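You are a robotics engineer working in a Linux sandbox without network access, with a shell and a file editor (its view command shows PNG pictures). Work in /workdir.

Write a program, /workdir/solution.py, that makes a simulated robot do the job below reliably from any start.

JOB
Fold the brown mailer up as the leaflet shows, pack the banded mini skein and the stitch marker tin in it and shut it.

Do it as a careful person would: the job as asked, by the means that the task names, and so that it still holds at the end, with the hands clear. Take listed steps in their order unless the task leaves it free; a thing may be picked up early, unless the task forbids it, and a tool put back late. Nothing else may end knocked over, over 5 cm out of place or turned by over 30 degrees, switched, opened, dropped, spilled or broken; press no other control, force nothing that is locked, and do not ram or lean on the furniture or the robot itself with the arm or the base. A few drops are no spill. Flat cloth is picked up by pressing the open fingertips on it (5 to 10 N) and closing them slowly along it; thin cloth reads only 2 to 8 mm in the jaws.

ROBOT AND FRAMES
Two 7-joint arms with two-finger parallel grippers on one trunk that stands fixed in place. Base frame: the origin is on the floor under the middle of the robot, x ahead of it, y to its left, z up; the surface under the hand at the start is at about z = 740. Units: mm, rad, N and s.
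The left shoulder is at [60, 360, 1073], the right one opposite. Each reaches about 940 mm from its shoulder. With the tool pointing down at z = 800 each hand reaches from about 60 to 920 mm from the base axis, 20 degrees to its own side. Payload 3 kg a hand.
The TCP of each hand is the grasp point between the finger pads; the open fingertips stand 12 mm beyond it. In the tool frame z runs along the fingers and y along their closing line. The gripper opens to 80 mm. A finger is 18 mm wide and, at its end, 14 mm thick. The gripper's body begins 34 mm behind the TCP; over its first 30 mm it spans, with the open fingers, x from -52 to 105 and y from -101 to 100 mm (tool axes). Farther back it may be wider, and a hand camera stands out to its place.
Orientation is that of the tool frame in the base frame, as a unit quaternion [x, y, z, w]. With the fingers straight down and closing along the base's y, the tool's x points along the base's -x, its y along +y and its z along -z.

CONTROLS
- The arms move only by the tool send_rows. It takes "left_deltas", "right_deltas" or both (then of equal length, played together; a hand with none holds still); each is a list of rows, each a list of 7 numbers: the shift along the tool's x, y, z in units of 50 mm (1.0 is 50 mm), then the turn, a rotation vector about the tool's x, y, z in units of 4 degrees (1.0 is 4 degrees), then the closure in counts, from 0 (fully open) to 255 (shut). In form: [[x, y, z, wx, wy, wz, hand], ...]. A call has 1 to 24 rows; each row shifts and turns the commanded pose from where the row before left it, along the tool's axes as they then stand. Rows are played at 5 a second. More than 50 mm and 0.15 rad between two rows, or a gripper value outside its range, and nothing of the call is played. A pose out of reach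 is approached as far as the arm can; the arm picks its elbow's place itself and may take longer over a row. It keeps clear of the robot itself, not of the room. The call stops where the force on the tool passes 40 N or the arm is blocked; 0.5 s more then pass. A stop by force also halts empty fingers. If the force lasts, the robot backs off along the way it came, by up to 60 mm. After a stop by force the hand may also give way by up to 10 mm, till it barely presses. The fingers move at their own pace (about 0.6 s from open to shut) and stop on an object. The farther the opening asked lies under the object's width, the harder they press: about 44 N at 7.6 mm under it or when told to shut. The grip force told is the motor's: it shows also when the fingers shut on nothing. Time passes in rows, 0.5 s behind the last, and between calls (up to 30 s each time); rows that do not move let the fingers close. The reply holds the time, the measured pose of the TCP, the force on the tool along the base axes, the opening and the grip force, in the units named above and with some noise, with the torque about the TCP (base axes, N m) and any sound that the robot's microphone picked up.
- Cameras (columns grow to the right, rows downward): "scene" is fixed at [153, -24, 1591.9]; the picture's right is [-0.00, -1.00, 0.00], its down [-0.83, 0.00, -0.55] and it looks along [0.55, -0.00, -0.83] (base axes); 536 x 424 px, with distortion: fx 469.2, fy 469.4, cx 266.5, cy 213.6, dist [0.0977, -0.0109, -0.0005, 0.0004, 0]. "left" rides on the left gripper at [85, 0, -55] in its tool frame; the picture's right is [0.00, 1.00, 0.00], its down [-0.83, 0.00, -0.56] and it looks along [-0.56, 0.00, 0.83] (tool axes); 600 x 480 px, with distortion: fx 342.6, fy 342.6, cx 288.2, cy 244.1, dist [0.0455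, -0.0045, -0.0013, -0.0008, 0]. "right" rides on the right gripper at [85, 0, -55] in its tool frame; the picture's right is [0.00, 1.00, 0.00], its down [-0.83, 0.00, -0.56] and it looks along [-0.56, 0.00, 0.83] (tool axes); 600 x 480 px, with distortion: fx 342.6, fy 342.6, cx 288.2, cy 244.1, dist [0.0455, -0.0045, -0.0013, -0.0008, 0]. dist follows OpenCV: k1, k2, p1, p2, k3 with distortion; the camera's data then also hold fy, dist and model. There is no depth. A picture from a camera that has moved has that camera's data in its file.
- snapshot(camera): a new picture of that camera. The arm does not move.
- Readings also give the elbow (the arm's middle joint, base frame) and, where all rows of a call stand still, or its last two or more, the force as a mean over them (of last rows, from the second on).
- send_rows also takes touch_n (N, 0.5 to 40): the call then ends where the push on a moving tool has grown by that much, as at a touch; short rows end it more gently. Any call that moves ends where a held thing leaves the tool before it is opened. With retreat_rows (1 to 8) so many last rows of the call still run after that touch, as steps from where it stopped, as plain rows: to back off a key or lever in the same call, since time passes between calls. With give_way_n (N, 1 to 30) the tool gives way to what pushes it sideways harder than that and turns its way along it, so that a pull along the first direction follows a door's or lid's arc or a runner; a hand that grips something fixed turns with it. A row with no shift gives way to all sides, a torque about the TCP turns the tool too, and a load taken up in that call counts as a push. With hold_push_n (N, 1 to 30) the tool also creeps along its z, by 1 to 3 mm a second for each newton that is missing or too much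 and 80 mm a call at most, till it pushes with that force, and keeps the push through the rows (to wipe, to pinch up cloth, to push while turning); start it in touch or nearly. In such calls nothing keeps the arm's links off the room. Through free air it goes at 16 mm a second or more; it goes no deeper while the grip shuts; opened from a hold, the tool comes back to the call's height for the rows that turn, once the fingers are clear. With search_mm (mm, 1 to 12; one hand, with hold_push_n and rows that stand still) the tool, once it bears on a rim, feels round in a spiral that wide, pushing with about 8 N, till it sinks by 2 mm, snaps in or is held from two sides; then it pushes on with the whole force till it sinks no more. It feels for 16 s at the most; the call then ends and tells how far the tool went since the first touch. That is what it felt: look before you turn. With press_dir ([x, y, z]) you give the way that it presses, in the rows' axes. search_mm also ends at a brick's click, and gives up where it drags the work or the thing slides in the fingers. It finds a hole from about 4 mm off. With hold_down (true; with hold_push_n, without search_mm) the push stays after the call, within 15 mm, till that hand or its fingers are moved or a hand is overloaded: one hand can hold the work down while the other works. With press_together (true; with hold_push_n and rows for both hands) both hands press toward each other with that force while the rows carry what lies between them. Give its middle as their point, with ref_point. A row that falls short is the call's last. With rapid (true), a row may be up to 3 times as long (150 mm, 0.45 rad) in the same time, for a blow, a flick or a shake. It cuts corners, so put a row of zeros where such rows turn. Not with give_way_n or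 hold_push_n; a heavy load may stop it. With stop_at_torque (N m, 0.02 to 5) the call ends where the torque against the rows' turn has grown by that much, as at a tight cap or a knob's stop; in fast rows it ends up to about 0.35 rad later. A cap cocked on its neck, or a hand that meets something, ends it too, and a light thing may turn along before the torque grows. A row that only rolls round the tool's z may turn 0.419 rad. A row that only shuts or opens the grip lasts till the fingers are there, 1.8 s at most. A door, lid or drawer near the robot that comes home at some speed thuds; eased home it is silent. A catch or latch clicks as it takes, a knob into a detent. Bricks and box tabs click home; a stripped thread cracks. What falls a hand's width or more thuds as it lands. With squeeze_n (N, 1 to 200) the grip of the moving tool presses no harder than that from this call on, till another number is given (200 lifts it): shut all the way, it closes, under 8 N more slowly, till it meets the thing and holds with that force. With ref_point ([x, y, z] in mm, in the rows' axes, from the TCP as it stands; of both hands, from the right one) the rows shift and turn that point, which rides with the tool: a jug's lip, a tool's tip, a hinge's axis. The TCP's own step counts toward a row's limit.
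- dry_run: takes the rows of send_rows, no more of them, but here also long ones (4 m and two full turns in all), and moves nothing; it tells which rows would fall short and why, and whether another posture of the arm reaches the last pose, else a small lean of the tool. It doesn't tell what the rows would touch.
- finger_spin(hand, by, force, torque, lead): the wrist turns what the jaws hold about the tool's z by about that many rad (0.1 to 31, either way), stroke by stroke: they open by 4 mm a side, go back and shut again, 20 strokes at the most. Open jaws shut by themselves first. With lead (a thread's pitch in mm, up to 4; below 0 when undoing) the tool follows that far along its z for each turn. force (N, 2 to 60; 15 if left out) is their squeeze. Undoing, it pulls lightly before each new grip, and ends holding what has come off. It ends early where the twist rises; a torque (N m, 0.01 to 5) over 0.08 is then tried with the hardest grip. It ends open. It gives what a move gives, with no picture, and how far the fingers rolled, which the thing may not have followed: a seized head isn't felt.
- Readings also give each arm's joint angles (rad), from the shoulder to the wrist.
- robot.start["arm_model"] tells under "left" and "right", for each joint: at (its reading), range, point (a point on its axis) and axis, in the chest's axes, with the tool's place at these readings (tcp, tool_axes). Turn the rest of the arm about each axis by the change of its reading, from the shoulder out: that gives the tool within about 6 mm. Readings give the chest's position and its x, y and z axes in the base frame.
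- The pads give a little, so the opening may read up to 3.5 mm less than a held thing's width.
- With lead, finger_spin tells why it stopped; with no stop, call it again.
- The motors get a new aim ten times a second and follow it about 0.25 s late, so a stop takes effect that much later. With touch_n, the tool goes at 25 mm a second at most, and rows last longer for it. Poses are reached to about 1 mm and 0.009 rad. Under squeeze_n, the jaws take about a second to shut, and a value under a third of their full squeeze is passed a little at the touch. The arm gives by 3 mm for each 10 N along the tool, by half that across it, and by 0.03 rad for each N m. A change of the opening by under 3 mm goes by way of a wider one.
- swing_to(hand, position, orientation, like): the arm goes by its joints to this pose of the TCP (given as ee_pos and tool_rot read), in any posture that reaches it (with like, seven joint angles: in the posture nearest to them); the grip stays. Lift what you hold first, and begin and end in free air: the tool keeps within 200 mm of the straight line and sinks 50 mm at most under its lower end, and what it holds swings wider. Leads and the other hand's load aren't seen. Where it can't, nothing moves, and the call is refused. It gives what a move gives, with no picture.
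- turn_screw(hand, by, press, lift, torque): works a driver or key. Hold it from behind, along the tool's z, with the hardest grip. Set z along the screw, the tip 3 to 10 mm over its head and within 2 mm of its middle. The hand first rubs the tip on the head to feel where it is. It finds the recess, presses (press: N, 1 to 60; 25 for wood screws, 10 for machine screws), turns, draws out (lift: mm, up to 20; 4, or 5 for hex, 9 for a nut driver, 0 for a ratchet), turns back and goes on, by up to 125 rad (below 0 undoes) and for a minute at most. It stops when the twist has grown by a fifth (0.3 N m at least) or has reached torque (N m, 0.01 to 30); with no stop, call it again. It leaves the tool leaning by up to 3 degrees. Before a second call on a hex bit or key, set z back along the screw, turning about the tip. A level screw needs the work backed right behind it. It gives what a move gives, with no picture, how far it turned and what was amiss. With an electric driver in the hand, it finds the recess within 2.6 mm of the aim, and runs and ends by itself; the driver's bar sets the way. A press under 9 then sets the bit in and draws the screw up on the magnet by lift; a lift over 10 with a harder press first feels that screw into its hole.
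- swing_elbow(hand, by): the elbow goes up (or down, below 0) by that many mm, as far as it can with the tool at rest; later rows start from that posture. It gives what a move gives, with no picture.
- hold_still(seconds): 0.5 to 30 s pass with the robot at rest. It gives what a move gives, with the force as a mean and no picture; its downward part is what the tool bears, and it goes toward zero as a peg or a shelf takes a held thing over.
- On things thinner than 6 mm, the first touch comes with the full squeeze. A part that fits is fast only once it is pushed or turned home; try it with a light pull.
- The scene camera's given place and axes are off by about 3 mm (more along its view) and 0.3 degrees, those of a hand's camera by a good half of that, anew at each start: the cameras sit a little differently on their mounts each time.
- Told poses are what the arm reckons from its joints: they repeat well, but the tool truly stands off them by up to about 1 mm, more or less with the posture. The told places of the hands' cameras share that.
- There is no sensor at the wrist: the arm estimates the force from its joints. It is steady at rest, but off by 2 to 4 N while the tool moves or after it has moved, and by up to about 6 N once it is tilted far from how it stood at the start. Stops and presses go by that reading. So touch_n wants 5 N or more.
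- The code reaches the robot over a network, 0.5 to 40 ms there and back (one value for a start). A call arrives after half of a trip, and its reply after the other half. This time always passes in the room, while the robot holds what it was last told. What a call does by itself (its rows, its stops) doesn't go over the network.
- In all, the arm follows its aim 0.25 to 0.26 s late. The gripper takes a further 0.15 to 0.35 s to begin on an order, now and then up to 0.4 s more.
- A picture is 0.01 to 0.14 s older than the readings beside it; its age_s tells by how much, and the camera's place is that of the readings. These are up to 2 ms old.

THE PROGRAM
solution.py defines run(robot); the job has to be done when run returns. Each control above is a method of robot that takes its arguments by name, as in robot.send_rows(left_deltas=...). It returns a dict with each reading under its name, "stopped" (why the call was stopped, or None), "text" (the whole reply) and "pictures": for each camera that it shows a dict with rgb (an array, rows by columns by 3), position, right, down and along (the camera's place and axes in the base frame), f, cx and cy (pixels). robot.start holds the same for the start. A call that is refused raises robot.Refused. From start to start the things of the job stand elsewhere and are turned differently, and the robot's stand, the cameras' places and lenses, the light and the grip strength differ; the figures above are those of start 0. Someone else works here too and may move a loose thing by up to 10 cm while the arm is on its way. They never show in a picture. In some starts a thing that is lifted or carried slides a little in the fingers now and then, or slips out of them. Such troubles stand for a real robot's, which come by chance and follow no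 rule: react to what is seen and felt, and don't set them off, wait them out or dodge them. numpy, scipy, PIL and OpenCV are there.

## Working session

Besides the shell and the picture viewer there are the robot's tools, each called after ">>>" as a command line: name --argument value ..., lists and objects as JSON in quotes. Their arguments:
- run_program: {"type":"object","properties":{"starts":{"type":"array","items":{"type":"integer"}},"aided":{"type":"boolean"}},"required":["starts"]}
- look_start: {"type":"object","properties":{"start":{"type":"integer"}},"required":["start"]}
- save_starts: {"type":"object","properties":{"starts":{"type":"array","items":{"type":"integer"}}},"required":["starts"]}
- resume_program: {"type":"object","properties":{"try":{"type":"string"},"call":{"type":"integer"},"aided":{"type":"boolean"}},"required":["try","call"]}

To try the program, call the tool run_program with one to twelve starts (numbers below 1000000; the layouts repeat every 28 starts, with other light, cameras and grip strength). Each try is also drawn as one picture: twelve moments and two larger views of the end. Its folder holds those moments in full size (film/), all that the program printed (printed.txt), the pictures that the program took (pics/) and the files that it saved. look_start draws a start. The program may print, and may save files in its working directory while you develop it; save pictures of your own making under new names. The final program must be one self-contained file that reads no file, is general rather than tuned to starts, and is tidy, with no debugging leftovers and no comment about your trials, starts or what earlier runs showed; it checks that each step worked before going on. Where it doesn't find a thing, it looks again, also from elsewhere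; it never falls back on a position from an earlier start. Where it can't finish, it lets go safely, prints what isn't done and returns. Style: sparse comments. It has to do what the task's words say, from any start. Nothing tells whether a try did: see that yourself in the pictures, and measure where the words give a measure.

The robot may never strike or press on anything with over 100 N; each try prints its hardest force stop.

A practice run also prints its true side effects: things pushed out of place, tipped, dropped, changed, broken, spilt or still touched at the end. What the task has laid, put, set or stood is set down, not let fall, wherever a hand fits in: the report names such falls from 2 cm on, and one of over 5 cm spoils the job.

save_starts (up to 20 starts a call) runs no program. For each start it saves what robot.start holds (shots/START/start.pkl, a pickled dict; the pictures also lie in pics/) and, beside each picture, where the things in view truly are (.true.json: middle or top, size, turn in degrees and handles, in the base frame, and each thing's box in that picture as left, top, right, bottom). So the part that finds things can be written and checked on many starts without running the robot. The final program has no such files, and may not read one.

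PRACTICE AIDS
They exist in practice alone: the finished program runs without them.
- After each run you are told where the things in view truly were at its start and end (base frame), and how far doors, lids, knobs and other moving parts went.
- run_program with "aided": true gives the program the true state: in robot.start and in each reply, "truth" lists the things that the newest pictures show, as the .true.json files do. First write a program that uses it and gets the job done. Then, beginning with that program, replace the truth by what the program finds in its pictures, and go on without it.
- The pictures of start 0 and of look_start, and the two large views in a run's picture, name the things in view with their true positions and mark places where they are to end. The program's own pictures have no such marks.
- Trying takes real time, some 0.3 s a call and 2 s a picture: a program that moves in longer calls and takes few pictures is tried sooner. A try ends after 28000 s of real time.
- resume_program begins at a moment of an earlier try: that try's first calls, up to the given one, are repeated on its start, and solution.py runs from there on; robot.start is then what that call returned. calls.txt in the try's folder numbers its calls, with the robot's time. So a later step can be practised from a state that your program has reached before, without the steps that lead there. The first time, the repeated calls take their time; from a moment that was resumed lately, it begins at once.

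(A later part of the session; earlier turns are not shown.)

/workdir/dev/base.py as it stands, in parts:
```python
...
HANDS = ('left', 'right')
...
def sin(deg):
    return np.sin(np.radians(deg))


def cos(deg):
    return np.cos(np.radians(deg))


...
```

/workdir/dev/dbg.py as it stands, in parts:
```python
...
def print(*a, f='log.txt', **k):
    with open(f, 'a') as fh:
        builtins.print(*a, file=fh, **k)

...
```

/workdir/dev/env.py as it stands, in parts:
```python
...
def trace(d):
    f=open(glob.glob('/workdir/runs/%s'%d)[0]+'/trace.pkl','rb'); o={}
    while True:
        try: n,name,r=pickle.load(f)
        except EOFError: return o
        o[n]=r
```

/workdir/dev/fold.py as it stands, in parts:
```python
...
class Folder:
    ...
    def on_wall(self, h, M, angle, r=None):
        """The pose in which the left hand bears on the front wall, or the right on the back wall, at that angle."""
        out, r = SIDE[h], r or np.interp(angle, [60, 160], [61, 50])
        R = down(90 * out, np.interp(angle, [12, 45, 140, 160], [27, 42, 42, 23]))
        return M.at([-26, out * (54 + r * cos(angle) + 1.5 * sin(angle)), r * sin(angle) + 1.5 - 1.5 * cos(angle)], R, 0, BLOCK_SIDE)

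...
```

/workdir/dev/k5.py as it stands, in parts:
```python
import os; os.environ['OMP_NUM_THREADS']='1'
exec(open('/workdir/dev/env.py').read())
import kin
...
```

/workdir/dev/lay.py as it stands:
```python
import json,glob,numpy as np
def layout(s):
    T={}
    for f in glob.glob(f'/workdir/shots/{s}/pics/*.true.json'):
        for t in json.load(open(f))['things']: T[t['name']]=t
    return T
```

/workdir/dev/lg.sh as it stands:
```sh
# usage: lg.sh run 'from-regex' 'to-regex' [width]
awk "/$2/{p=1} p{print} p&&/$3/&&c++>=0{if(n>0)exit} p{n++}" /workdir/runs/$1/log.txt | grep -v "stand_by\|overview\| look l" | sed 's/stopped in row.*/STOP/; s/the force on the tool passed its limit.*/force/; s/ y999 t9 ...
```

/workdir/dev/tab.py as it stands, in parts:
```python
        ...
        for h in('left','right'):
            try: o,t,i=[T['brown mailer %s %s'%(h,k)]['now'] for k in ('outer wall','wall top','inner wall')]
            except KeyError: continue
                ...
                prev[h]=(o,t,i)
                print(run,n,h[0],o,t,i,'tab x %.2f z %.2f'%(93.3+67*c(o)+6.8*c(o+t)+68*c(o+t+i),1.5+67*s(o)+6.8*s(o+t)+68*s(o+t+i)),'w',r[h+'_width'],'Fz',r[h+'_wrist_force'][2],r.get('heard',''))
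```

```bash
cd /workdir/dev; cat tab.py | head -20; cat > t_tab.py <<'E'
exec(open('/workdir/dev/env.py').read())
for d in sys.argv[1:]:
    T=trace(d); S={}; old=None; n0=0
    for n,r in T.items():
        S.update({t['name'].replace('brown mailer ',''):t.get('now') for t in r.get('truth',[])})
        for h in HANDS:
            o,t,i=(S.get(h+k) or 0 for k in (' outer wall',' wall top',' inner wall'))
            ws=[r.get(k+'_width',0) for k in HANDS]
            if o>85 and t+i>170 and any(8<w<11.5 for w in ws) and (t<85 or r.get('heard')) and n0<14:
                k=HANDS[int(8<ws[1]<11.5)]
                if k!=h and t>80: continue
                n0+=1
                print(d[4:],n,h[0],'o%.1f t%.1f i%.1f B%.1f F%.1f tabx %.1f z %.1f w%.1f g%.0f Fz%.0f'%(o,t,i,S['back wall'],S['front wall'],93.3+67*cos(o)+6.8*cos(o+t)+65.4*cos(o+t+i),1.5+67*sin(o)+6.8*sin(o+t)+65.4*sin(o+t+i),r[k+'_width'],r[k+'_gripper_force'],r[k+'_wrist_force'][2]),r.get('heard') or '')
E
python3 t_tab.py 058_start3 058_start7 058_start0 058_start9
```

```text
import pickle,sys,numpy as np,glob
c=lambda d:np.cos(np.radians(d)); s=lambda d:np.sin(np.radians(d))
for run in sys.argv[1:]:
    fh=open(glob.glob('runs/%s_*/trace.pkl'%run)[0],'rb'); prev={}
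    while True:
        try: n,name,r=pickle.load(fh)
        except EOFError: break
        T={t['name']:t for t in r.get('truth',[])}
        for h in('left','right'):
            try: o,t,i=[T['brown mailer %s %s'%(h,k)]['now'] for k in ('outer wall','wall top','inner wall')]
            except KeyError: continue
            if o+t+i>266 and prev.get(h)!=(o,t,i):
                prev[h]=(o,t,i)
                print(run,n,h[0],o,t,i,'tab x %.2f z %.2f'%(93.3+67*c(o)+6.8*c(o+t)+68*c(o+t+i),1.5+67*s(o)+6.8*s(o+t)+68*s(o+t+i)),'w',r[h+'_width'],'Fz',r[h+'_wrist_force'][2],r.get('heard',''))
start3 170 r o90.5 t50.7 i126.2 B91.2 F89.5 tabx 84.4 z 7.4 w9.8 g30 Fz0 
start3 171 r o90.5 t56.7 i122.6 B91.2 F89.5 tabx 86.8 z 6.8 w8.8 g24 Fz2 
start3 172 r o90.4 t58.1 i121.4 B91.3 F89.6 tabx 86.9 z 6.7 w8.8 g24 Fz2 
start3 173 r o89.9 t69.3 i109.4 B91.2 F89.6 tabx 85.5 z 5.5 w10.4 g5 Fz28 
start3 174 r o90.0 t68.9 i110.4 B91.2 F89.6 tabx 86.2 z 5.6 w10.0 g3 Fz4 
start3 175 r o90.0 t68.4 i111.6 B91.2 F89.6 tabx 87.0 z 5.6 w9.0 g33 Fz2 
start3 176 r o90.0 t68.2 i111.8 B91.3 F89.6 tabx 87.0 z 5.6 w9.4 g4 Fz3 
start3 177 r o89.9 t70.8 i108.6 B91.2 F89.6 tabx 86.2 z 5.4 w9.8 g4 Fz29 
start3 178 r o89.9 t69.7 i110.1 B91.2 F89.5 tabx 86.7 z 5.5 w9.6 g4 Fz3 
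start3 179 r o90.0 t69.1 i110.9 B91.2 F89.5 tabx 86.9 z 5.5 w9.0 g33 Fz1 
start3 180 r o90.0 t68.7 i111.3 B91.2 F89.5 tabx 87.0 z 5.6 w9.4 g4 Fz2 
start3 181 r o89.9 t70.5 i109.3 B91.2 F89.5 tabx 86.7 z 5.4 w9.6 g5 Fz30 
start3 182 r o90.0 t69.7 i110.4 B91.2 F89.5 tabx 87.0 z 5.5 w9.4 g5 Fz7 
start3 183 r o90.0 t69.3 i110.8 B91.2 F89.5 tabx 87.1 z 5.5 w9.0 g33 Fz8 
start7 185 r o90.5 t49.2 i126.4 B90.1 F89.7 tabx 83.1 z 7.6 w10.8 g22 Fz2 
start7 186 r o90.5 t55.2 i123.3 B90.1 F89.7 tabx 86.0 z 6.9 w9.2 g17 Fz-0 
start7 187 r o90.4 t56.9 i121.1 B90.2 F89.7 tabx 85.3 z 6.8 w10.1 g4 Fz0 
start7 188 r o89.9 t69.8 i109.0 B91.0 F89.7 tabx 85.6 z 5.5 w10.8 g4 Fz33 
start7 189 r o89.7 t84.3 i96.0 B91.1 F89.7 tabx 86.9 z 3.8 w10.0 g2 Fz1 click, click
start7 221 l o90.0 t70.7 i109.4 B90.0 F89.8 tabx 87.0 z 5.3 w9.1 g24 Fz4 
start7 222 l o90.0 t70.7 i109.4 B90.0 F89.8 tabx 87.0 z 5.3 w9.1 g24 Fz4 
start7 223 l o89.9 t74.1 i106.0 B90.0 F89.8 tabx 86.9 z 5.0 w9.4 g3 Fz4 
start7 224 l o90.4 t90.3 i90.0 B90.0 F89.7 tabx 86.8 z 3.0 w10.7 g4 Fz29 click, click
start0 211 r o90.5 t55.1 i123.9 B85.5 F89.9 tabx 86.5 z 6.9 w8.6 g31 Fz2 
start0 212 r o90.4 t57.4 i122.0 B85.5 F89.9 tabx 86.8 z 6.7 w8.6 g39 Fz2 
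start0 213 r o90.4 t58.6 i120.3 B85.5 F89.9 tabx 86.2 z 6.6 w9.7 g5 Fz-0 
start0 214 r o89.9 t90.7 i89.7 B86.5 F89.9 tabx 87.0 z 3.0 w10.4 g5 Fz31 click, click
start0 248 l o90.0 t71.3 i108.8 B86.0 F87.4 tabx 87.0 z 5.3 w9.0 g44 Fz5 
start0 249 l o90.0 t71.3 i108.8 B86.0 F87.4 tabx 87.0 z 5.3 w9.0 g44 Fz4 
start0 250 l o89.9 t71.3 i108.8 B86.0 F87.4 tabx 87.0 z 5.3 w9.4 g6 Fz3 
start0 251 l o90.2 t90.3 i90.1 B86.0 F87.4 tabx 87.0 z 3.0 w10.1 g6 Fz28 click, click
start9 238 r o90.4 t57.2 i122.2 B85.8 F89.8 tabx 86.9 z 6.7 w8.9 g30 Fz2 
start9 239 r o90.4 t58.0 i121.5 B85.8 F89.8 tabx 86.9 z 6.7 w8.9 g30 Fz2 
start9 240 r o90.4 t58.7 i120.1 B85.9 F89.8 tabx 86.1 z 6.6 w9.6 g5 Fz-0 
start9 241 r o89.6 t89.8 i90.5 B87.1 F89.8 tabx 86.9 z 3.2 w10.7 g5 Fz30 click, click
start9 275 l o90.5 t51.4 i125.7 B87.0 F90.0 tabx 84.6 z 7.4 w9.6 g31 Fz-2 
start9 276 l o90.4 t57.0 i122.4 B87.0 F90.1 tabx 86.9 z 6.8 w8.9 g28 Fz-2 
start9 277 l o90.4 t57.9 i120.5 B87.0 F90.1 tabx 85.7 z 6.7 w9.6 g4 Fz-2 
start9 278 l o90.3 t69.3 i108.8 B87.0 F90.1 tabx 84.7 z 5.5 w11.1 g4 Fz29 
start9 279 l o90.0 t69.1 i109.0 B87.0 F90.1 tabx 84.8 z 5.6 w10.7 g2 Fz7 
start9 280 l o90.0 t73.9 i106.3 B86.3 F88.5 tabx 87.0 z 5.0 w9.2 g36 Fz7 
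start9 281 l o89.9 t73.8 i106.3 B86.3 F88.5 tabx 86.9 z 5.0 w9.2 g4 Fz7 
start9 282 l o90.4 t90.0 i90.4 B86.3 F88.5 tabx 86.9 z 3.1 w10.7 g4 Fz30 click, click
```

```bash
cd /workdir; for s in 9 7; do sh dev/lg.sh 058_start$s "STEP 7" "STEP 9" 130| grep -v "let_go"; echo; done;  for s in 9 7 0; do sh dev/lg.sh 058_start$s "STEP 11" NONE; done
```

```text
STEP 7 packing the skein after call 292
295 take l(-382 33 59.7)w79.9 
297 take l(-387 44 35.8)w48.8 
298 take l(-387 44 5.8)w48.8 
299 take l(-387 44 5.9)w17.0 |S 625 270 752 
300 take l(-387 43 20.3)w16.6 |S 624 270 767 
301 pack l(-254 -47 159.6)w15.9 |S 488 123 888 
302 pack l(-48 6 95.7)w15.9 |S 511 -89 824 
303 set_down l(-48 7 95.4)w15.9 
304 set_down l(-49 7 70.4)w15.9 |S 512 -88 799 
305 set_down l(-49 7 70.4)w41.1 |S 517 -87 755 
306 set_down l(-49 7 94.5)w41.1 
308 pack l(-153 -105 251.3)w41.1 
LOOK [(0, 96), (-80, 96), (-114, 96)] -1.6 0.3 0.3 
STEP 8 packing the tin after call 313
316 take r(155 166 64.3)w79.9 
318 take r(155 162 39.1)w61.8 lid=-8 
319 take r(169 151 9.4)w61.8 |M 507 -106 741 y-95 t0|S 519 -81 755 
320 take r(169 151 9.5)w46.2 
321 take r(169 151 23.9)w46.2 |T 645 -289 764 y-56 t0 
322 pack r(252 -66 150.2)w46.2 |T 416 -351 890 y161 t0 
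323 pack r(253 -66 116.6)w46.2 |T 417 -352 856 y161 t0 
324 pack r(-28 -24 51.1)w46.2 |M 505 -106 741 y-95 t0|T 480 -75 791 y160 t31 
325 set_down r(-28 -24 51.2)w46.2 
326 set_down r(-28 -23 25.9)w46.2 |T 480 -75 766 y160 t31 
327 set_down r(-28 -23 25.9)w54.4 |S 521 -81 755|T 479 -75 752 y163 t0 
328 set_down r(-27 -23 50.8)w54.4 
329 pack r(150 -120 247.6)w54.4 
LOOK [(0, 96), (-80, 96), (-124, 96)] -0.9 0.5 -0.1 tuck 10(16)
STEP 9 creasing the flaps of the lid after call 334

STEP 7 packing the skein after call 234
237 take l(-235 322 71.5)w79.8 
239 take l(-237 322 46.7)w48.8 
240 take l(-237 322 17.4)w48.8 
241 take l(-237 321 14.1)w10.2 |S 884 62 754 
242 take l(-237 322 28.0)w9.3 |S 885 61 763 
243 set_down l(-241 263 42.1)w1.2 |S 824 74 762 
Hitch: the skein is not in the fingers
LOOK [(0, 98), (-80, 98), (-112, 98)] 0.4 -0.3 -0.1 right top 90(83) right inner 90(96)
LOOK [(0, 97), (-80, 97), (-134, 98)] 0.3 -0.3 -0.1 lid -20(-15) right top 90(83) right inner 90(96)
265 take l(-243 257 60.3)w80.0 
267 take l(-244 258 35.3)w49.0 
268 take l(-244 258 5.7)w49.0 
269 take l(-244 258 5.7)w15.6 
270 take l(-244 258 20.2)w15.6 |S 810 84 764 
271 pack l(-245 -42 159.8)w15.6 |S 503 126 881 
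272 pack l(49 10 95.2)w15.6 |S 514 -172 817 
273 set_down l(48 10 94.9)w15.6 |S 512 -173 815 
274 set_down l(48 10 69.2)w15.6 |S 513 -172 790 
275 set_down l(48 11 69.2)w41.6 |S 501 -177 755 
276 set_down l(49 11 93.2)w41.6 
278 pack l(-146 -103 251.4)w41.6 
LOOK [(0, 97), (-80, 97), (-146, 97)] 0.3 -0.5 -0.1 lid -20(-15) right top 90(83) right inner 90(96)
STEP 8 packing the tin after call 283
286 take r(326 143 64.2)w80.0 
288 take r(325 142 39.3)w62.0 
289 take r(325 143 9.2)w62.0 
290 take r(325 143 9.2)w46.4 
291 take r(325 142 24.1)w46.4 |T 600 -492 764 y52 t0 
292 pack r(250 -51 116.9)w46.4 |T 419 -392 857 y14 t0 
293 pack r(32 -23 51.1)w46.4 |T 476 -180 791 y15 t17 
294 set_down r(33 -22 50.7)w46.4 
295 set_down r(32 -27 26.7)w46.4 |M 506 -151 741 y-97 t0|S 505 -177 755|T 477 -180 767 y15 t15 
296 set_down r(32 -27 25.7)w54.4 |T 475 -182 766 y71 t82 
297 set_down r(33 -28 50.4)w54.4 
299 pack r(149 -116 247.5)w54.4 
LOOK [(0, 96), (-80, 96), (-112, 98)] -0.1 -0.5 -0.4 lid -21(-15) tuck 20(16) right top 90(83) right inner 90(96)
LOOK [(0, 95), (-80, 95), (-93, 94)] -0.1 -0.3 -0.5 lid -21(-15) tuck 21(16) right top 90(83) right inner 90(96)
STEP 9 creasing the flaps of the lid after call 321

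STEP 11 shutting the lid after call 385
386 tuck_in l(-14 -39 178.1)w0.0 r(23 43 92.8)w75.5 |M 493 -104 741 y-96 t0|S 508 -79 755|T 467 -71 752 y163 t0 
387 tuck_in l(-14 -46 102.5)w0.0 r(24 33 86.9)w75.8 lid=51 tuck=108 |M 495 -104 741 y-97 t0|S 510 -79 755|T 469 -70 752 y161 t0 
388 tuck_in l(-14 -56 71.8)w0.0 r(21 26 78.4)w75.5 lid=69 tuck=102 |M 495 -106 741 y-99 t0|S 511 -81 755|T 471 -70 752 y160 t0 
389 tuck_in l(-144 -110 149.7)w0.0 tuck=101 
390 tuck_in r(20 27 72.3)F(5 1 20)w75.8 lid=85 tuck=93 |M 490 -106 741 y-99 t0|S 507 -81 756|T 467 -70 752 y159 t1 
392 tuck_in r(17 90 135.7)w75.5 
LOOK [(0, 98), (-920, 83), (-128, 98)] -1.2 0.2 -0.4 lid 94(85) tuck 86(93)
The mailer is folded, packed and shut.
STEP 11 shutting the lid after call 371
372 tuck_in l(-15 -41 177.9)w0.0 r(26 40 92.8)w75.7 
373 tuck_in l(-14 -48 103.9)F(-1 -6 4)w0.0 r(24 30 86.4)w75.8 lid=49 tuck=108 |M 510 -153 741 y-99 t0|S 501 -177 755|T 468 -183 767 y60 t82 
374 tuck_in l(-14 -57 71.3)w0.0 r(24 23 78.0)w75.9 lid=66 tuck=106 |S 499 -178 755|T 466 -183 767 y61 t82 
375 tuck_in l(-146 -109 149.8)w0.0 
376 tuck_in r(22 23 63.6)w76.0 lid=90 tuck=89 rw=89 |M 504 -153 741 y-100 t0|S 492 -180 755|T 461 -186 766 y46 t82 
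378 tuck_in r(20 87 136.0)w75.7 
LOOK [(0, 97), (-780, 83), (-133, 97)] -0.5 -1.1 -0.2 right top 90(83) right inner 90(96) right wing 98(89)
The mailer is folded, packed and shut.
STEP 11 shutting the lid after call 417
418 tuck_in l(-13 -38 177.4)w0.0 r(26 44 93.6)w76.0 |M 486 -148 741 y-101 t0|S 503 -174 755|T 472 -117 752 y138 t0 
419 tuck_in l(-12 -44 102.5)w0.0 r(26 34 86.9)w76.0 lid=51 tuck=108 
420 tuck_in l(-11 -56 71.9)w0.0 r(24 26 78.5)w76.0 lid=70 tuck=102 |M 488 -150 741 y-104 t0|S 503 -177 755|T 474 -117 752 y135 t0 
421 tuck_in l(-143 -108 149.8)w0.0 tuck=99 |M 486 -150 741 y-104 t0 
422 tuck_in r(21 26 63.4)w76.0 lid=94 tuck=85 |M 483 -151 741 y-104 t0|S 498 -178 755|T 470 -117 752 y135 t0 
424 tuck_in r(17 89 135.8)w76.0 
LOOK [(0, 97), (-111, 95), (-137, 95)] -1.6 -1.3 -0.0 front 94(87)
The mailer is folded, packed and shut.
```

```bash
cd /workdir/dev; wc -l *.py; cat mk.sh; cat base.py
```

```text
  236 base.py
   63 dbg.py
   17 e1.py
   12 e2.py
   11 e3.py
   41 e4.py
   57 e5.py
   13 e_side.py
    6 ed.py
   45 env.py
  209 fold.py
   11 geo.py
  292 job.py
    8 joints.py
   23 k1.py
   38 k2.py
   18 k3.py
   18 k4.py
    9 k5.py
   98 kin.py
    6 lay.py
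   96 lid.py
   17 maps.py
  145 model.py
   10 mont.py
   66 pack.py
   39 pk.py
   40 pk2.py
  100 plan.py
  100 scene.py
   20 t_plan.py
    5 t_rec.py
   13 t_tab.py
   14 tab.py
   86 view.py
   10 vis0.py
 1992 total
cd /workdir/dev; cat base.py dbg.py view.py model.py fold.py lid.py scene.py plan.py pack.py job.py e5.py > ../solution.py
python3 - "$@" <<'P' >> ../solution.py
import sys,zlib,base64
a=sys.argv[1:]+['']*3
print('STATE = %r'%(base64.b64encode(zlib.compress(open('/workdir/runs/%s/state%s.pkl'%(a[0],a[1]),'rb').read())) if a[0] else None))
print('LAST =',a[2] or 99)
P
python3 -m py_compile ../solution.py; python3 -m pyflakes ../solution.py 2>/dev/null | grep -v redefinition
import itertools
import re
from contextlib import suppress
from functools import partial

import numpy as np
import cv2
from scipy.spatial.transform import Rotation as Rot

A = np.array
UP = A([0., 0., 1.])
HANDS = ('left', 'right')
SIDE = {'left': -1, 'right': 1}
OTHER = {'left': 'right', 'right': 'left'}
SHOULDER = {'left': A([60, 360, 1073.]), 'right': A([60, -360, 1073.])}
TIP, TABLE = 12., 740.
EASY = [.12, .3, .09, 2., 0., .9, -.8]


class Trouble(Exception):
    pass


def unit(v):
    v = A(v, float)
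    return v / np.linalg.norm(v)


def rot(axis, deg):
    return Rot.from_euler(axis, deg, degrees=True).as_matrix()


def sin(deg):
    return np.sin(np.radians(deg))


def cos(deg):
    return np.cos(np.radians(deg))


def wrap(deg):
    return (deg + 180) % 360 - 180


def down(heading, lean=0):
    """Fingers down, camera toward the heading; the wrist leans toward the camera's side."""
    return rot('z', heading) @ rot('y', lean) @ np.diag([1., -1., -1.])


class Place:
    """A frame on the table; with side = -1 its x axis is mirrored."""

    def __init__(self, origin, yaw, side=1):
        self.o, self.yaw, self.side = A(origin, float), yaw, side
        self.R = rot('z', yaw) @ np.diag([side, 1., 1.])

    def of(self, hand):
        return Place(self.o, self.yaw, SIDE[hand])

    def at(self, p, R, gap=None, ref=(0, 0, TIP)):
        """The hand pose that puts the tool point ref at p."""
        tcp = self.o + self.R @ (A(p, float) - R @ A(ref, float))
        return tcp, self.R @ R @ np.diag([1., self.side, 1.]), gap

    def world(self, p):
        return self.o + A(p, float) @ self.R.T

    def local(self, P):
        return (A(P, float) - self.o) @ self.R


def heading_of(R):
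    return np.degrees(np.arctan2(R[0, 1], -R[1, 1]))


def twist(h, pose):
    """How far the wrist is rolled from the middle of its range, which ends at about 160 degrees."""
    x, y, _ = pose[0] - SHOULDER[h]
    return wrap(heading_of(pose[1]) - np.degrees(np.arctan2(y, x)) + 134 * SIDE[h])


def stretch(h, pose):
    """The distance from the shoulder to the wrist, which can be from about 220 to 718."""
    wrist = (pose[0] - SHOULDER[h]) @ pose[1] - [0, 0, 207]
    return np.hypot(np.hypot(*wrist[:2]) - 88, wrist[2])


class Mirrored:
    """The robot as seen in a mirror along its middle, for work on its left side."""
    FLIPS = {'deltas': [1, -1, 1, -1, 1, -1, 1], 'tool_rot': [-1, 1, -1, 1], 'orientation': [-1, 1, -1, 1],
             **dict.fromkeys(('ee_pos', 'elbow', 'position', 'press_dir', 'wrist_force', 'mean force'), [1, -1, 1])}

    def __init__(self, robot, readings):
        self.robot, self.Refused, self.start = robot, robot.Refused, self.flip(readings)

    def __getattr__(self, name):
        return lambda **args: self.flip(getattr(self.robot, name)(**self.flip(args)))

    def flip(self, values):
        out = {}
        for key, value in values.items():
            hand, _, rest = key.partition('_')
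            kind, key = (rest, OTHER[hand] + '_' + rest) if hand in HANDS else (key, key)
            if kind in self.FLIPS:
                value = [[v * f for v, f in zip(row, self.FLIPS[kind])] for row in value] if kind == 'deltas' else (A(value) * self.FLIPS[kind]).tolist()
            elif kind in ('hand', 'camera'):
                value = OTHER[value]
            elif kind == 'pictures':
                value = {OTHER.get(name, name): {**shot, **{k: A(shot[k]) * [1, -1, 1] for k in ('position', 'right', 'down', 'along')}}
                         for name, shot in value.items()}
            out[key] = value
        return out


class Arms:
    def __init__(self, robot):
        self.robot = robot
        self.last = robot.start
        self.gap = {h: float(robot.start[h + '_width']) for h in HANDS}
        self.aim = {h: self.pose(h) for h in HANDS}
        self.clicks = 0

    def pose(self, h):
        return A(self.last[h + '_ee_pos'], float), Rot.from_quat(self.last[h + '_tool_rot']).as_matrix()

    def point(self, h, ref=(0, 0, TIP)):
        p, R = self.pose(h)
        return p + R @ A(ref, float)

    def force(self, h):
        return A(self.last.get(h + '_mean force', self.last[h + '_wrist_force']), float)

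    def width(self, h):
        return self.last[h + '_width']

    def note(self, reply):
        self.last = reply
        self.clicks += str(reply.get('heard')).count('click')

    def wait(self, seconds):
        self.note(self.robot.hold_still(seconds=seconds))

    def move(self, h, *poses, **opts):
        return self.play({h: poses}, **opts)

    def shift(self, h, by, gap=None, **opts):
        p, R = self.aim[h]
        return self.move(h, (p + by, R, gap), **opts)

    def sync(self, h):
        self.aim[h] = (self.pose(h)[0], self.aim[h][1])

    def leave(self, h, *poses, **opts):
        """Moves out into free air, where the measured pose tells the commanded one."""
        self.move(h, *poses, **opts)
        if np.linalg.norm(self.pose(h)[0] - self.aim[h][0]) > 1.5:
            self.wait(.5)
            self.sync(h)

    def settle(self, h):
        """Brings the arm into its easy posture, with the hand where it is."""
        p, R = self.aim[h]
        with suppress(self.robot.Refused):
            self.note(self.robot.swing_to(hand=h, position=p.tolist(), orientation=Rot.from_matrix(R).as_quat().tolist(), like=EASY))

    def travel(self, goals, height=0, **opts):
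        """Goes up, across at no less than that height of the fingertips, and down, turning each wrist within its range."""
        paths = {}
        for h, (p, R, gap) in goals.items():
            p0, R0 = self.aim[h]
            a, b = (A([*q[:2], max(q[2], TABLE + TIP + height)]) for q in (p0, p))
            turn, about = heading_of(R) - heading_of(R0), twist(h, (p, R)) - twist(h, (p0, R0))
            turn = about + wrap(turn - about)
            lean = Rot.from_matrix((rot('z', turn) @ R0).T @ R).as_rotvec()
            paths[h] = [(a + (b - a) * t, rot('z', turn * t) @ R0 @ Rot.from_rotvec(lean * t).as_matrix(), gap if t else None)
                        for t in np.linspace(0, 1, 4)] + [(p, R, gap)]
        self.play(paths, **opts)

    def snapshot(self, h):
        return self.robot.snapshot(camera=h)['pictures'][h], self.last

    def jaws(self, h, gap, **opts):
        self.move(h, *[(*self.aim[h], gap)] * 2, **opts)
        return self.width(h)

    def play(self, paths, step=40., turn=8.4, carry=False, **opts):
        """Moves the hands through their lists of (position, rotation, gap); tells whether a touch ended it."""
        rows = self.subdivide(paths, step, turn)
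        while rows:
            part, rows, before = rows[:24], rows[24:], dict(self.aim)
            deltas = {h + '_deltas': [self.row(h, *r[h]) for r in part] for h in paths}
            self.note(self.robot.send_rows(**deltas, **opts))
            why = self.last['stopped'] or ''
            short = [v for k, v in self.last.items() if 'out of reach' in k]
            if 'as much as was asked' in why and not short:
                for h in paths:
                    self.aim[h] = self.nearest(h, [before[h]] + [r[h][:2] for r in part])
                return True
            if not (why or short):
                continue
            for h in HANDS if why else paths:
                self.aim[h] = self.pose(h)
            if 'touch_n' in opts and 'force on the tool' in why:
                return True
            if short or carry or 'left the tool' not in why:
                raise Trouble(why or 'out of reach: %s' % short[0])
            done = re.search(r'row (\d+)', why)
            rest = (part[int(done[1]):] if done else []) + rows or part[-1:]
            rows = self.subdivide({h: [r[h] for r in rest] for h in paths}, step, turn)
        return False

    def subdivide(self, paths, step, turn):
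        now = {h: (*self.aim[h], self.gap[h]) for h in paths}
        rows = []
        for goals in zip(*paths.values()):
            legs = {h: (p - now[h][0], Rot.from_matrix(now[h][1].T @ R).as_rotvec(), now[h][2] if g is None else g)
                    for h, (p, R, g) in zip(paths, goals)}
            size = max(max(np.linalg.norm(d) / step, np.degrees(np.linalg.norm(w)) / turn) for d, w, _ in legs.values())
            n = max(1, int(np.ceil(size - 1e-6)))
            rows += [{h: (now[h][0] + d * k / n, now[h][1] @ Rot.from_rotvec(w * k / n).as_matrix(), g)
                      for h, (d, w, g) in legs.items()} for k in range(1, n + 1)]
            now = rows[-1]
        return rows

    def row(self, h, p, R, gap):
        p0, R0 = self.aim[h]
        self.aim[h], self.gap[h] = (p, R), gap
        turn = np.degrees(Rot.from_matrix(R0.T @ R).as_rotvec())
        return [*map(float, R0.T @ (p - p0) / 50), *map(float, turn / 4), int(np.clip(round(255 - gap * 255 / 80), 0, 255))]

    def nearest(self, h, line):
        here, spots = self.pose(h)[0], []
        for (a, _), (b, R) in zip(line, line[1:]):
            t = np.clip((here - a) @ (b - a) / max((b - a) @ (b - a), 1e-9), 0, 1)
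            spots.append((a + t * (b - a), R))
        return min(spots, key=lambda s: np.linalg.norm(s[0] - here))
```

```bash
cd /workdir/dev; cat job.py
```

```text
class Job:
    def __init__(self, robot):
        self.a, self.white, self.card = Arms(robot), {}, dict.fromkeys(HANDS, .14)
        self.mailer = self.plan = self.seen = self.load = self.task = None
        self.things, self.mirror, self.latched, self.let_in = {}, 1, set(), set()

    @property
    def M(self):
        return self.mailer.place()

    def views(self, *hands, zoom=1):
        return [View(*self.a.snapshot(h), self.white[h], self.card[h], zoom) for h in hands or HANDS]

    def overview(self):
        """Yields ever more pictures of the table from high above."""
        a, shots = self.a, []
        for stops in ([(690, 80, 250), (410, 115, 285)], [(560, 320, 240), (560, -180, 240)]):
            for x, y, apart in stops:
                a.travel({h: Place([x, self.mirror * y, TABLE], 0).at([0, -SIDE[h] * apart, 380], down(180, -11), 80) for h in HANDS}, 280)
                shots += [(h, a.snapshot(h)) for h in HANDS]
            self.white = self.white or {h: colour_cast([s[0]['rgb'] for k, s in shots if k == h]) for h in HANDS}
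            yield [(h, View(*s, self.white[h], self.card[h])) for h, s in shots]

    def survey(self):
        for named in self.overview():
            views = [v for _, v in named]
            self.mailer, self.things = find_blank(views), {name: T for name in WIDTH if (T := find_thing(name, views))}
            if self.mailer and len(self.things) == 2:
                break
        else:
            raise Trouble('the flat mailer, the skein or the tin is not in sight')
        middle = self.M.world(grid(PIVOT, 70, 7, 3))
        for h in HANDS:
            seen = np.concatenate([v.sample(v.tan, middle)[v.sample(v.clear, middle) > .99] for k, v in named if k == h])
            self.card[h] *= np.median(seen) / .14 if len(seen) > 20 else 1
        self.plan = Plan(Table(views, self.mailer, self.things), self.M, (1, -1) if self.mirror > 0 else (1,))
        if self.plan.work.side < 0:
            self.a, self.mirror = Arms(Mirrored(self.a.robot, self.a.last)), -1
            self.white, self.card = ({OTHER[h]: v for h, v in d.items()} for d in (self.white, self.card))
            self.survey()

    def stand_by(self, *hands):
        self.a.travel({h: Place([430, -430 * SIDE[h], TABLE], 0).at([0, 0, 290], down(-150 * SIDE[h])) for h in hands}, 280)
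        for h in hands:
            self.a.settle(h)

    def search(self, name):
        for named in self.overview():
            found = find_thing(name, [v for _, v in named])
            if found and not (np.abs(self.M.local(found.o)[:2]) < [95, 56]).all():
                self.things[name] = found
                break
        self.look()
        return name in self.things

    def take(self, name, h, grip, height):
        a, T, (tips, R) = self.a, self.things.pop(name), grip
        self.stand_by(OTHER[h])
        a.travel({h: T.at(tips + [0, 0, 55], R, 80)}, height)
        seen = find_thing(name, self.views(h), T.o, 150)
        if not seen:
            raise Trouble('the %s is no longer there' % name)
        seen = Place(seen.o, T.yaw + (name == 'skein') * wrap(2 * (seen.yaw - T.yaw)) / 2)
        if np.linalg.norm(seen.o - T.o) > 15 or abs(seen.yaw - T.yaw) > 15:
            self.things[name] = seen
            raise Trouble('the %s was moved' % name)
        a.move(h, seen.at(tips + [0, 0, 30], R, WIDTH[name] + 14))
        if a.move(h, seen.at(tips, R), step=3, touch_n=9):
            raise Trouble('the fingers met something beside the %s' % name)
        a.move(h, *[seen.at(tips - [0, 0, 10 * abs(R[2, 1])], R, 0)] * 7, squeeze_n=20)
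        self.load = name, h, a.aim[h]
        a.shift(h, UP * 15, step=8, carry=True)
        self.check_load()

    def check_load(self):
        name, h, _ = self.load
        if not WIDTH[name] * (.2 if name == 'skein' else .85) < self.a.width(h) < WIDTH[name] + 8:
            self.load = None
            raise Trouble('the %s is not in the fingers' % name)

    def set_down(self, p, R, height, spare=20):
        a, (name, h, _) = self.a, self.load
        a.travel({h: (p + UP * 25, R, None)}, height, step=25, carry=True)
        self.check_load()
        a.move(h, (p, R, None), step=3, touch_n=9, carry=True)
        self.load = None
        a.jaws(h, WIDTH[name] + spare, squeeze_n=200)
        a.leave(h, (p + UP * 25, R, None))

    def put_by(self, name, box=None):
        h, grip, spot = Chooser(self.plan, self.things, box).parking(name)
        self.take(name, h, grip, 270 if box else 130)
        self.set_down(*spot.at(*grip)[:2], 270 if box else 42)
        self.things[name] = spot

    def slide(self, way):
        """Cages the flat blank between both hands and slides it as far along the way as they reach; returns the rest of the way."""
        a, (n, pair) = self.a, best_stroke(way)
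        if n < 2:
            raise Trouble('the blank is out of reach')

        def cage(*stops, **opts):
            a.play({h: [notch(h, W, pair[h], clear, z) for W, clear, z in stops] for h in HANDS}, **opts)
        self.stand_by(*HANDS)
        a.travel({h: notch(h, way[0], pair[h], 8, 40) for h in HANDS}, 130)
        seen = self.mailer.fit(self.views(zoom=.4), dict(x=5, y=5, yaw=2))
        M, end = seen.place(), way[n - 1]
        if seen.share < .6 or np.linalg.norm(M.o - way[0].o) > 15:
            raise Trouble('the blank is not where it was')
        cage((M, 8, 32), (M, 8, 8), step=10)
        cage((M, 8, 2.5), step=1.5)
        for h in HANDS:
            a.sync(h)
        cage((M, 8, .8), step=.6)
        cage((M, 1, .8), (way[1], 1, .8), step=3)
        cage(*[(W, 1, .8) for W in way[1:n]], step=10)
        cage((end, 8, 3), (end, 8, 60))
        self.mailer = self.mailer.but(pose_of(end))
        return way[n - 1:]

    def bring(self):
        """Clears the way and slides the blank to where the hands reach all round it."""
        self.survey()
        for name in WIDTH:
            if Chooser(self.plan, self.things).in_the_way(name):
                self.put_by(name)
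        way = self.plan.way
        while len(way) > 1:
            way = self.slide(way)
        self.look()
        if np.linalg.norm(self.M.o - way[0].o) > 15 or abs(wrap(self.M.yaw - way[0].yaw)) > 6:
            raise Trouble('the blank did not follow the hands')

    def look(self, aim=()):
        """Looks at the mailer from both sides; aim holds what the last moves should have made of it."""
        a, M = self.a, self.M
        for turn in (0, 25):
            side = np.interp(M.o[0], [380, 500], [25, -20]) + turn
            a.travel({h: M.of(h).at([200 * cos(side), 200 * sin(side), 270 + turn], down(side, 15), 80) for h in HANDS})
            for h in HANDS:
                a.settle(h)
            self.seen = self.views()
            found = self.mailer.follow(self.seen, dict(aim))
            if found.share > .6:
                self.mailer = found
                return
        raise Trouble('the mailer cannot be made out in the pictures')

    def share_inside(self, name, spot, half):
        points = self.M.world(grid(spot, half, 2, 20))
        return max(np.mean(TINT[name](v.sample(v.rgb, points)) * (np.abs(self.M.local(points)[..., 1]) < 50)) for v in self.seen)

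    def packed(self, name):
        return self.share_inside(name, (0, 0), 80) > .01 or name in self.let_in and not self.search(name)

    def start_walls(self):
        Folder(self.a).start_walls(self.M, self.mailer['front'], self.mailer['tuck'])

    def walls(self):
        f, raised = Folder(self.a), self.mailer['back'] > 30
        if raised:
            f.prop_front(self.M)
        else:
            f.fold_front(self.M)
            f.pull_back(self.M)
        f.fold_back(self.M, 95 if raised else 156)

    def ears(self, h):
        f, M = Folder(self.a), self.plan.work
        f.hold_front(OTHER[h], self.M, M)
        self.mailer = self.mailer.but(pose_of(M))
        f.fold_ears(h, M)
        f.drop_front(OTHER[h], M)

    def start_sides(self):
        Folder(self.a).start_sides(self.M, {h: self.mailer[h + ' inner'] for h in HANDS})

    def side(self, h):
        f, M = Folder(self.a), self.plan.work
        f.hold_front(OTHER[h], self.M, M, 45)
        self.mailer = self.mailer.but(pose_of(M))
        if self.mailer[h + ' outer'] < 30:
            f.raise_side(h, M)
        f.roll_side(h, M, not self.latched)
        self.latched.add(h)
        self.mailer = self.mailer.but({h + ' ' + part: 90 for part in ('outer', 'top', 'inner', 'front ear', 'back ear')})

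    def pack(self, name):
        self.plan.shrink_to(self.M)
        if name not in self.things and not self.search(name):
            raise Trouble('the %s is not in sight' % name)
        a, M = self.a, self.M
        if Chooser(self.plan, self.things, M).picks(name, self.things[name], True)[0][0] > 30:
            self.put_by(name, M)
        _, h, (tips, R) = Chooser(self.plan, self.things, M).picks(name, self.things[name], True)[0]
        self.take(name, h, (tips, R), 270)
        if name == 'skein':
            ahead = R[0, 0] * tips[0] < 0
            p, R, _ = M.of(h if ahead else OTHER[h]).at([-48, 10, 70], rot('x', 38) @ rot('y', 20) @ down(-17 if ahead else 163))
        else:
            spot = min(corners(range(-32, 33, 8), (-22, -12, -2)), key=lambda s: self.share_inside('skein', s, 26) + self.share_inside('skein', s, 60))
            p, R, _ = M.at([*spot, 26], down(270))
        a.travel({h: (M.world([SIDE[h] * 250, -50, 0]) + UP * (p[2] - TABLE + 90), R, None)}, 150, step=25, carry=True)
        a.move(h, (p + M.R @ [0, -20, 75], R, None), (p + UP * 25, R, None), step=20, carry=True)
        self.set_down(p, R, 0, 6)
        self.let_in.add(name)
        a.move(h, (p + M.R @ [0, -25, 110], R, None), (M.world([SIDE[h] * 150, -110, 260]), R, None))

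    @property
    def lid(self):
        return self.mailer['lid'] + self.mailer['back'] - 90

    def crease(self):
        Closer(self.a).crease(self.M, self.lid, self.mailer['tuck'])

    def lower(self):
        Closer(self.a).lower(self.M, self.lid, self.mailer['left wing'])

    def shut(self):
        Closer(self.a).tuck_in(self.M)

    def let_go(self):
        """Sets down what is carried, opens both hands and lifts them clear."""
        a = self.a
        a.aim = {h: a.pose(h) for h in HANDS}
        if self.load:
            with suppress(Trouble):
                self.check_load()
                self.set_down(*self.load[2], 150)
        self.load = None
        for h in HANDS:
            with suppress(Trouble):
                a.jaws(h, min(a.width(h) + 24, 80), squeeze_n=200)
        for h in HANDS * 2:
            p, R = a.aim[h]
            if p[2] < TABLE + 270:
                p = p - 70 * R[:, 2]
                with suppress(Trouble):
                    a.leave(h, (p, R, None), (A([*p[:2], TABLE + 290]), R, None), step=15)

    def tried(self, action):
        try:
            action()
            return True
        except Trouble as trouble:
            print('Hitch:', trouble)
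            self.let_go()
            return False

    def steps(self):
        """Yields what is to be done, how, the crease angles that it should leave, and the test of it."""
        def past(angle, *creases):
            return lambda: all(self.mailer[c] > angle for c in creases)
        ears = {h: (h + ' front ear', h + ' back ear') for h in HANDS}
        yield 'lifting the front and back', self.start_walls, {'front': 20, 'tuck': 20}, past(LIFTED, 'front', 'tuck')
        yield ('folding the front and back', self.walls, {'front': 89, 'back': 83, 'lid': -16, 'tuck': 15, **dict.fromkeys(sum(ears.values(), ()), -13)},
               past(68, 'front', 'back'))
        for h in HANDS[::-1]:
            yield 'folding the ears in', partial(self.ears, h), {'back': 70, **dict(zip(ears[h], (93, 84)))}, past(68, *ears[h])
        yield 'lifting the sides', self.start_sides, {'left inner': 17, 'right inner': 17}, past(LIFTED, 'left inner', 'right inner')
        for h in HANDS[::-1]:
            yield ('locking the sides', partial(self.side, h), dict.fromkeys(('back', h + ' outer', h + ' top', h + ' inner'), 90),
                   lambda: h in self.latched and self.mailer[h + ' outer'] > 75)
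        for name in WIDTH:
            yield 'packing the ' + name, partial(self.pack, name), {}, partial(self.packed, name)
        yield 'creasing the flaps of the lid', self.crease, {'tuck': 56, 'right wing': 92}, lambda: past(42, 'tuck')() and past(75, 'right wing')()
        yield 'lowering the lid', self.lower, {'lid': 32, 'left wing': 92}, lambda: self.lid > 15 and past(75, 'left wing')()
        yield 'shutting the lid', self.shut, {'lid': 94, 'tuck': 86}, lambda: self.lid > 85

    def work(self):
        self.task = 'laying the blank out'
        if not any(self.tried(self.bring) for _ in range(6)):
            raise Trouble('it failed six times')
        for self.task, action, aim, done in self.steps():
            for _ in range(4):
                self.tried(action)
                self.look(aim)
                if done():
                    break
            else:
                raise Trouble('it failed four times')


def run(robot):
    job = Job(robot)
    try:
        job.work()
        print('The mailer is folded, packed and shut.')
    except (Trouble, robot.Refused) as trouble:
        job.let_go()
        print('Not done: %s and all that follows it (%s).' % (job.task, trouble))
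```

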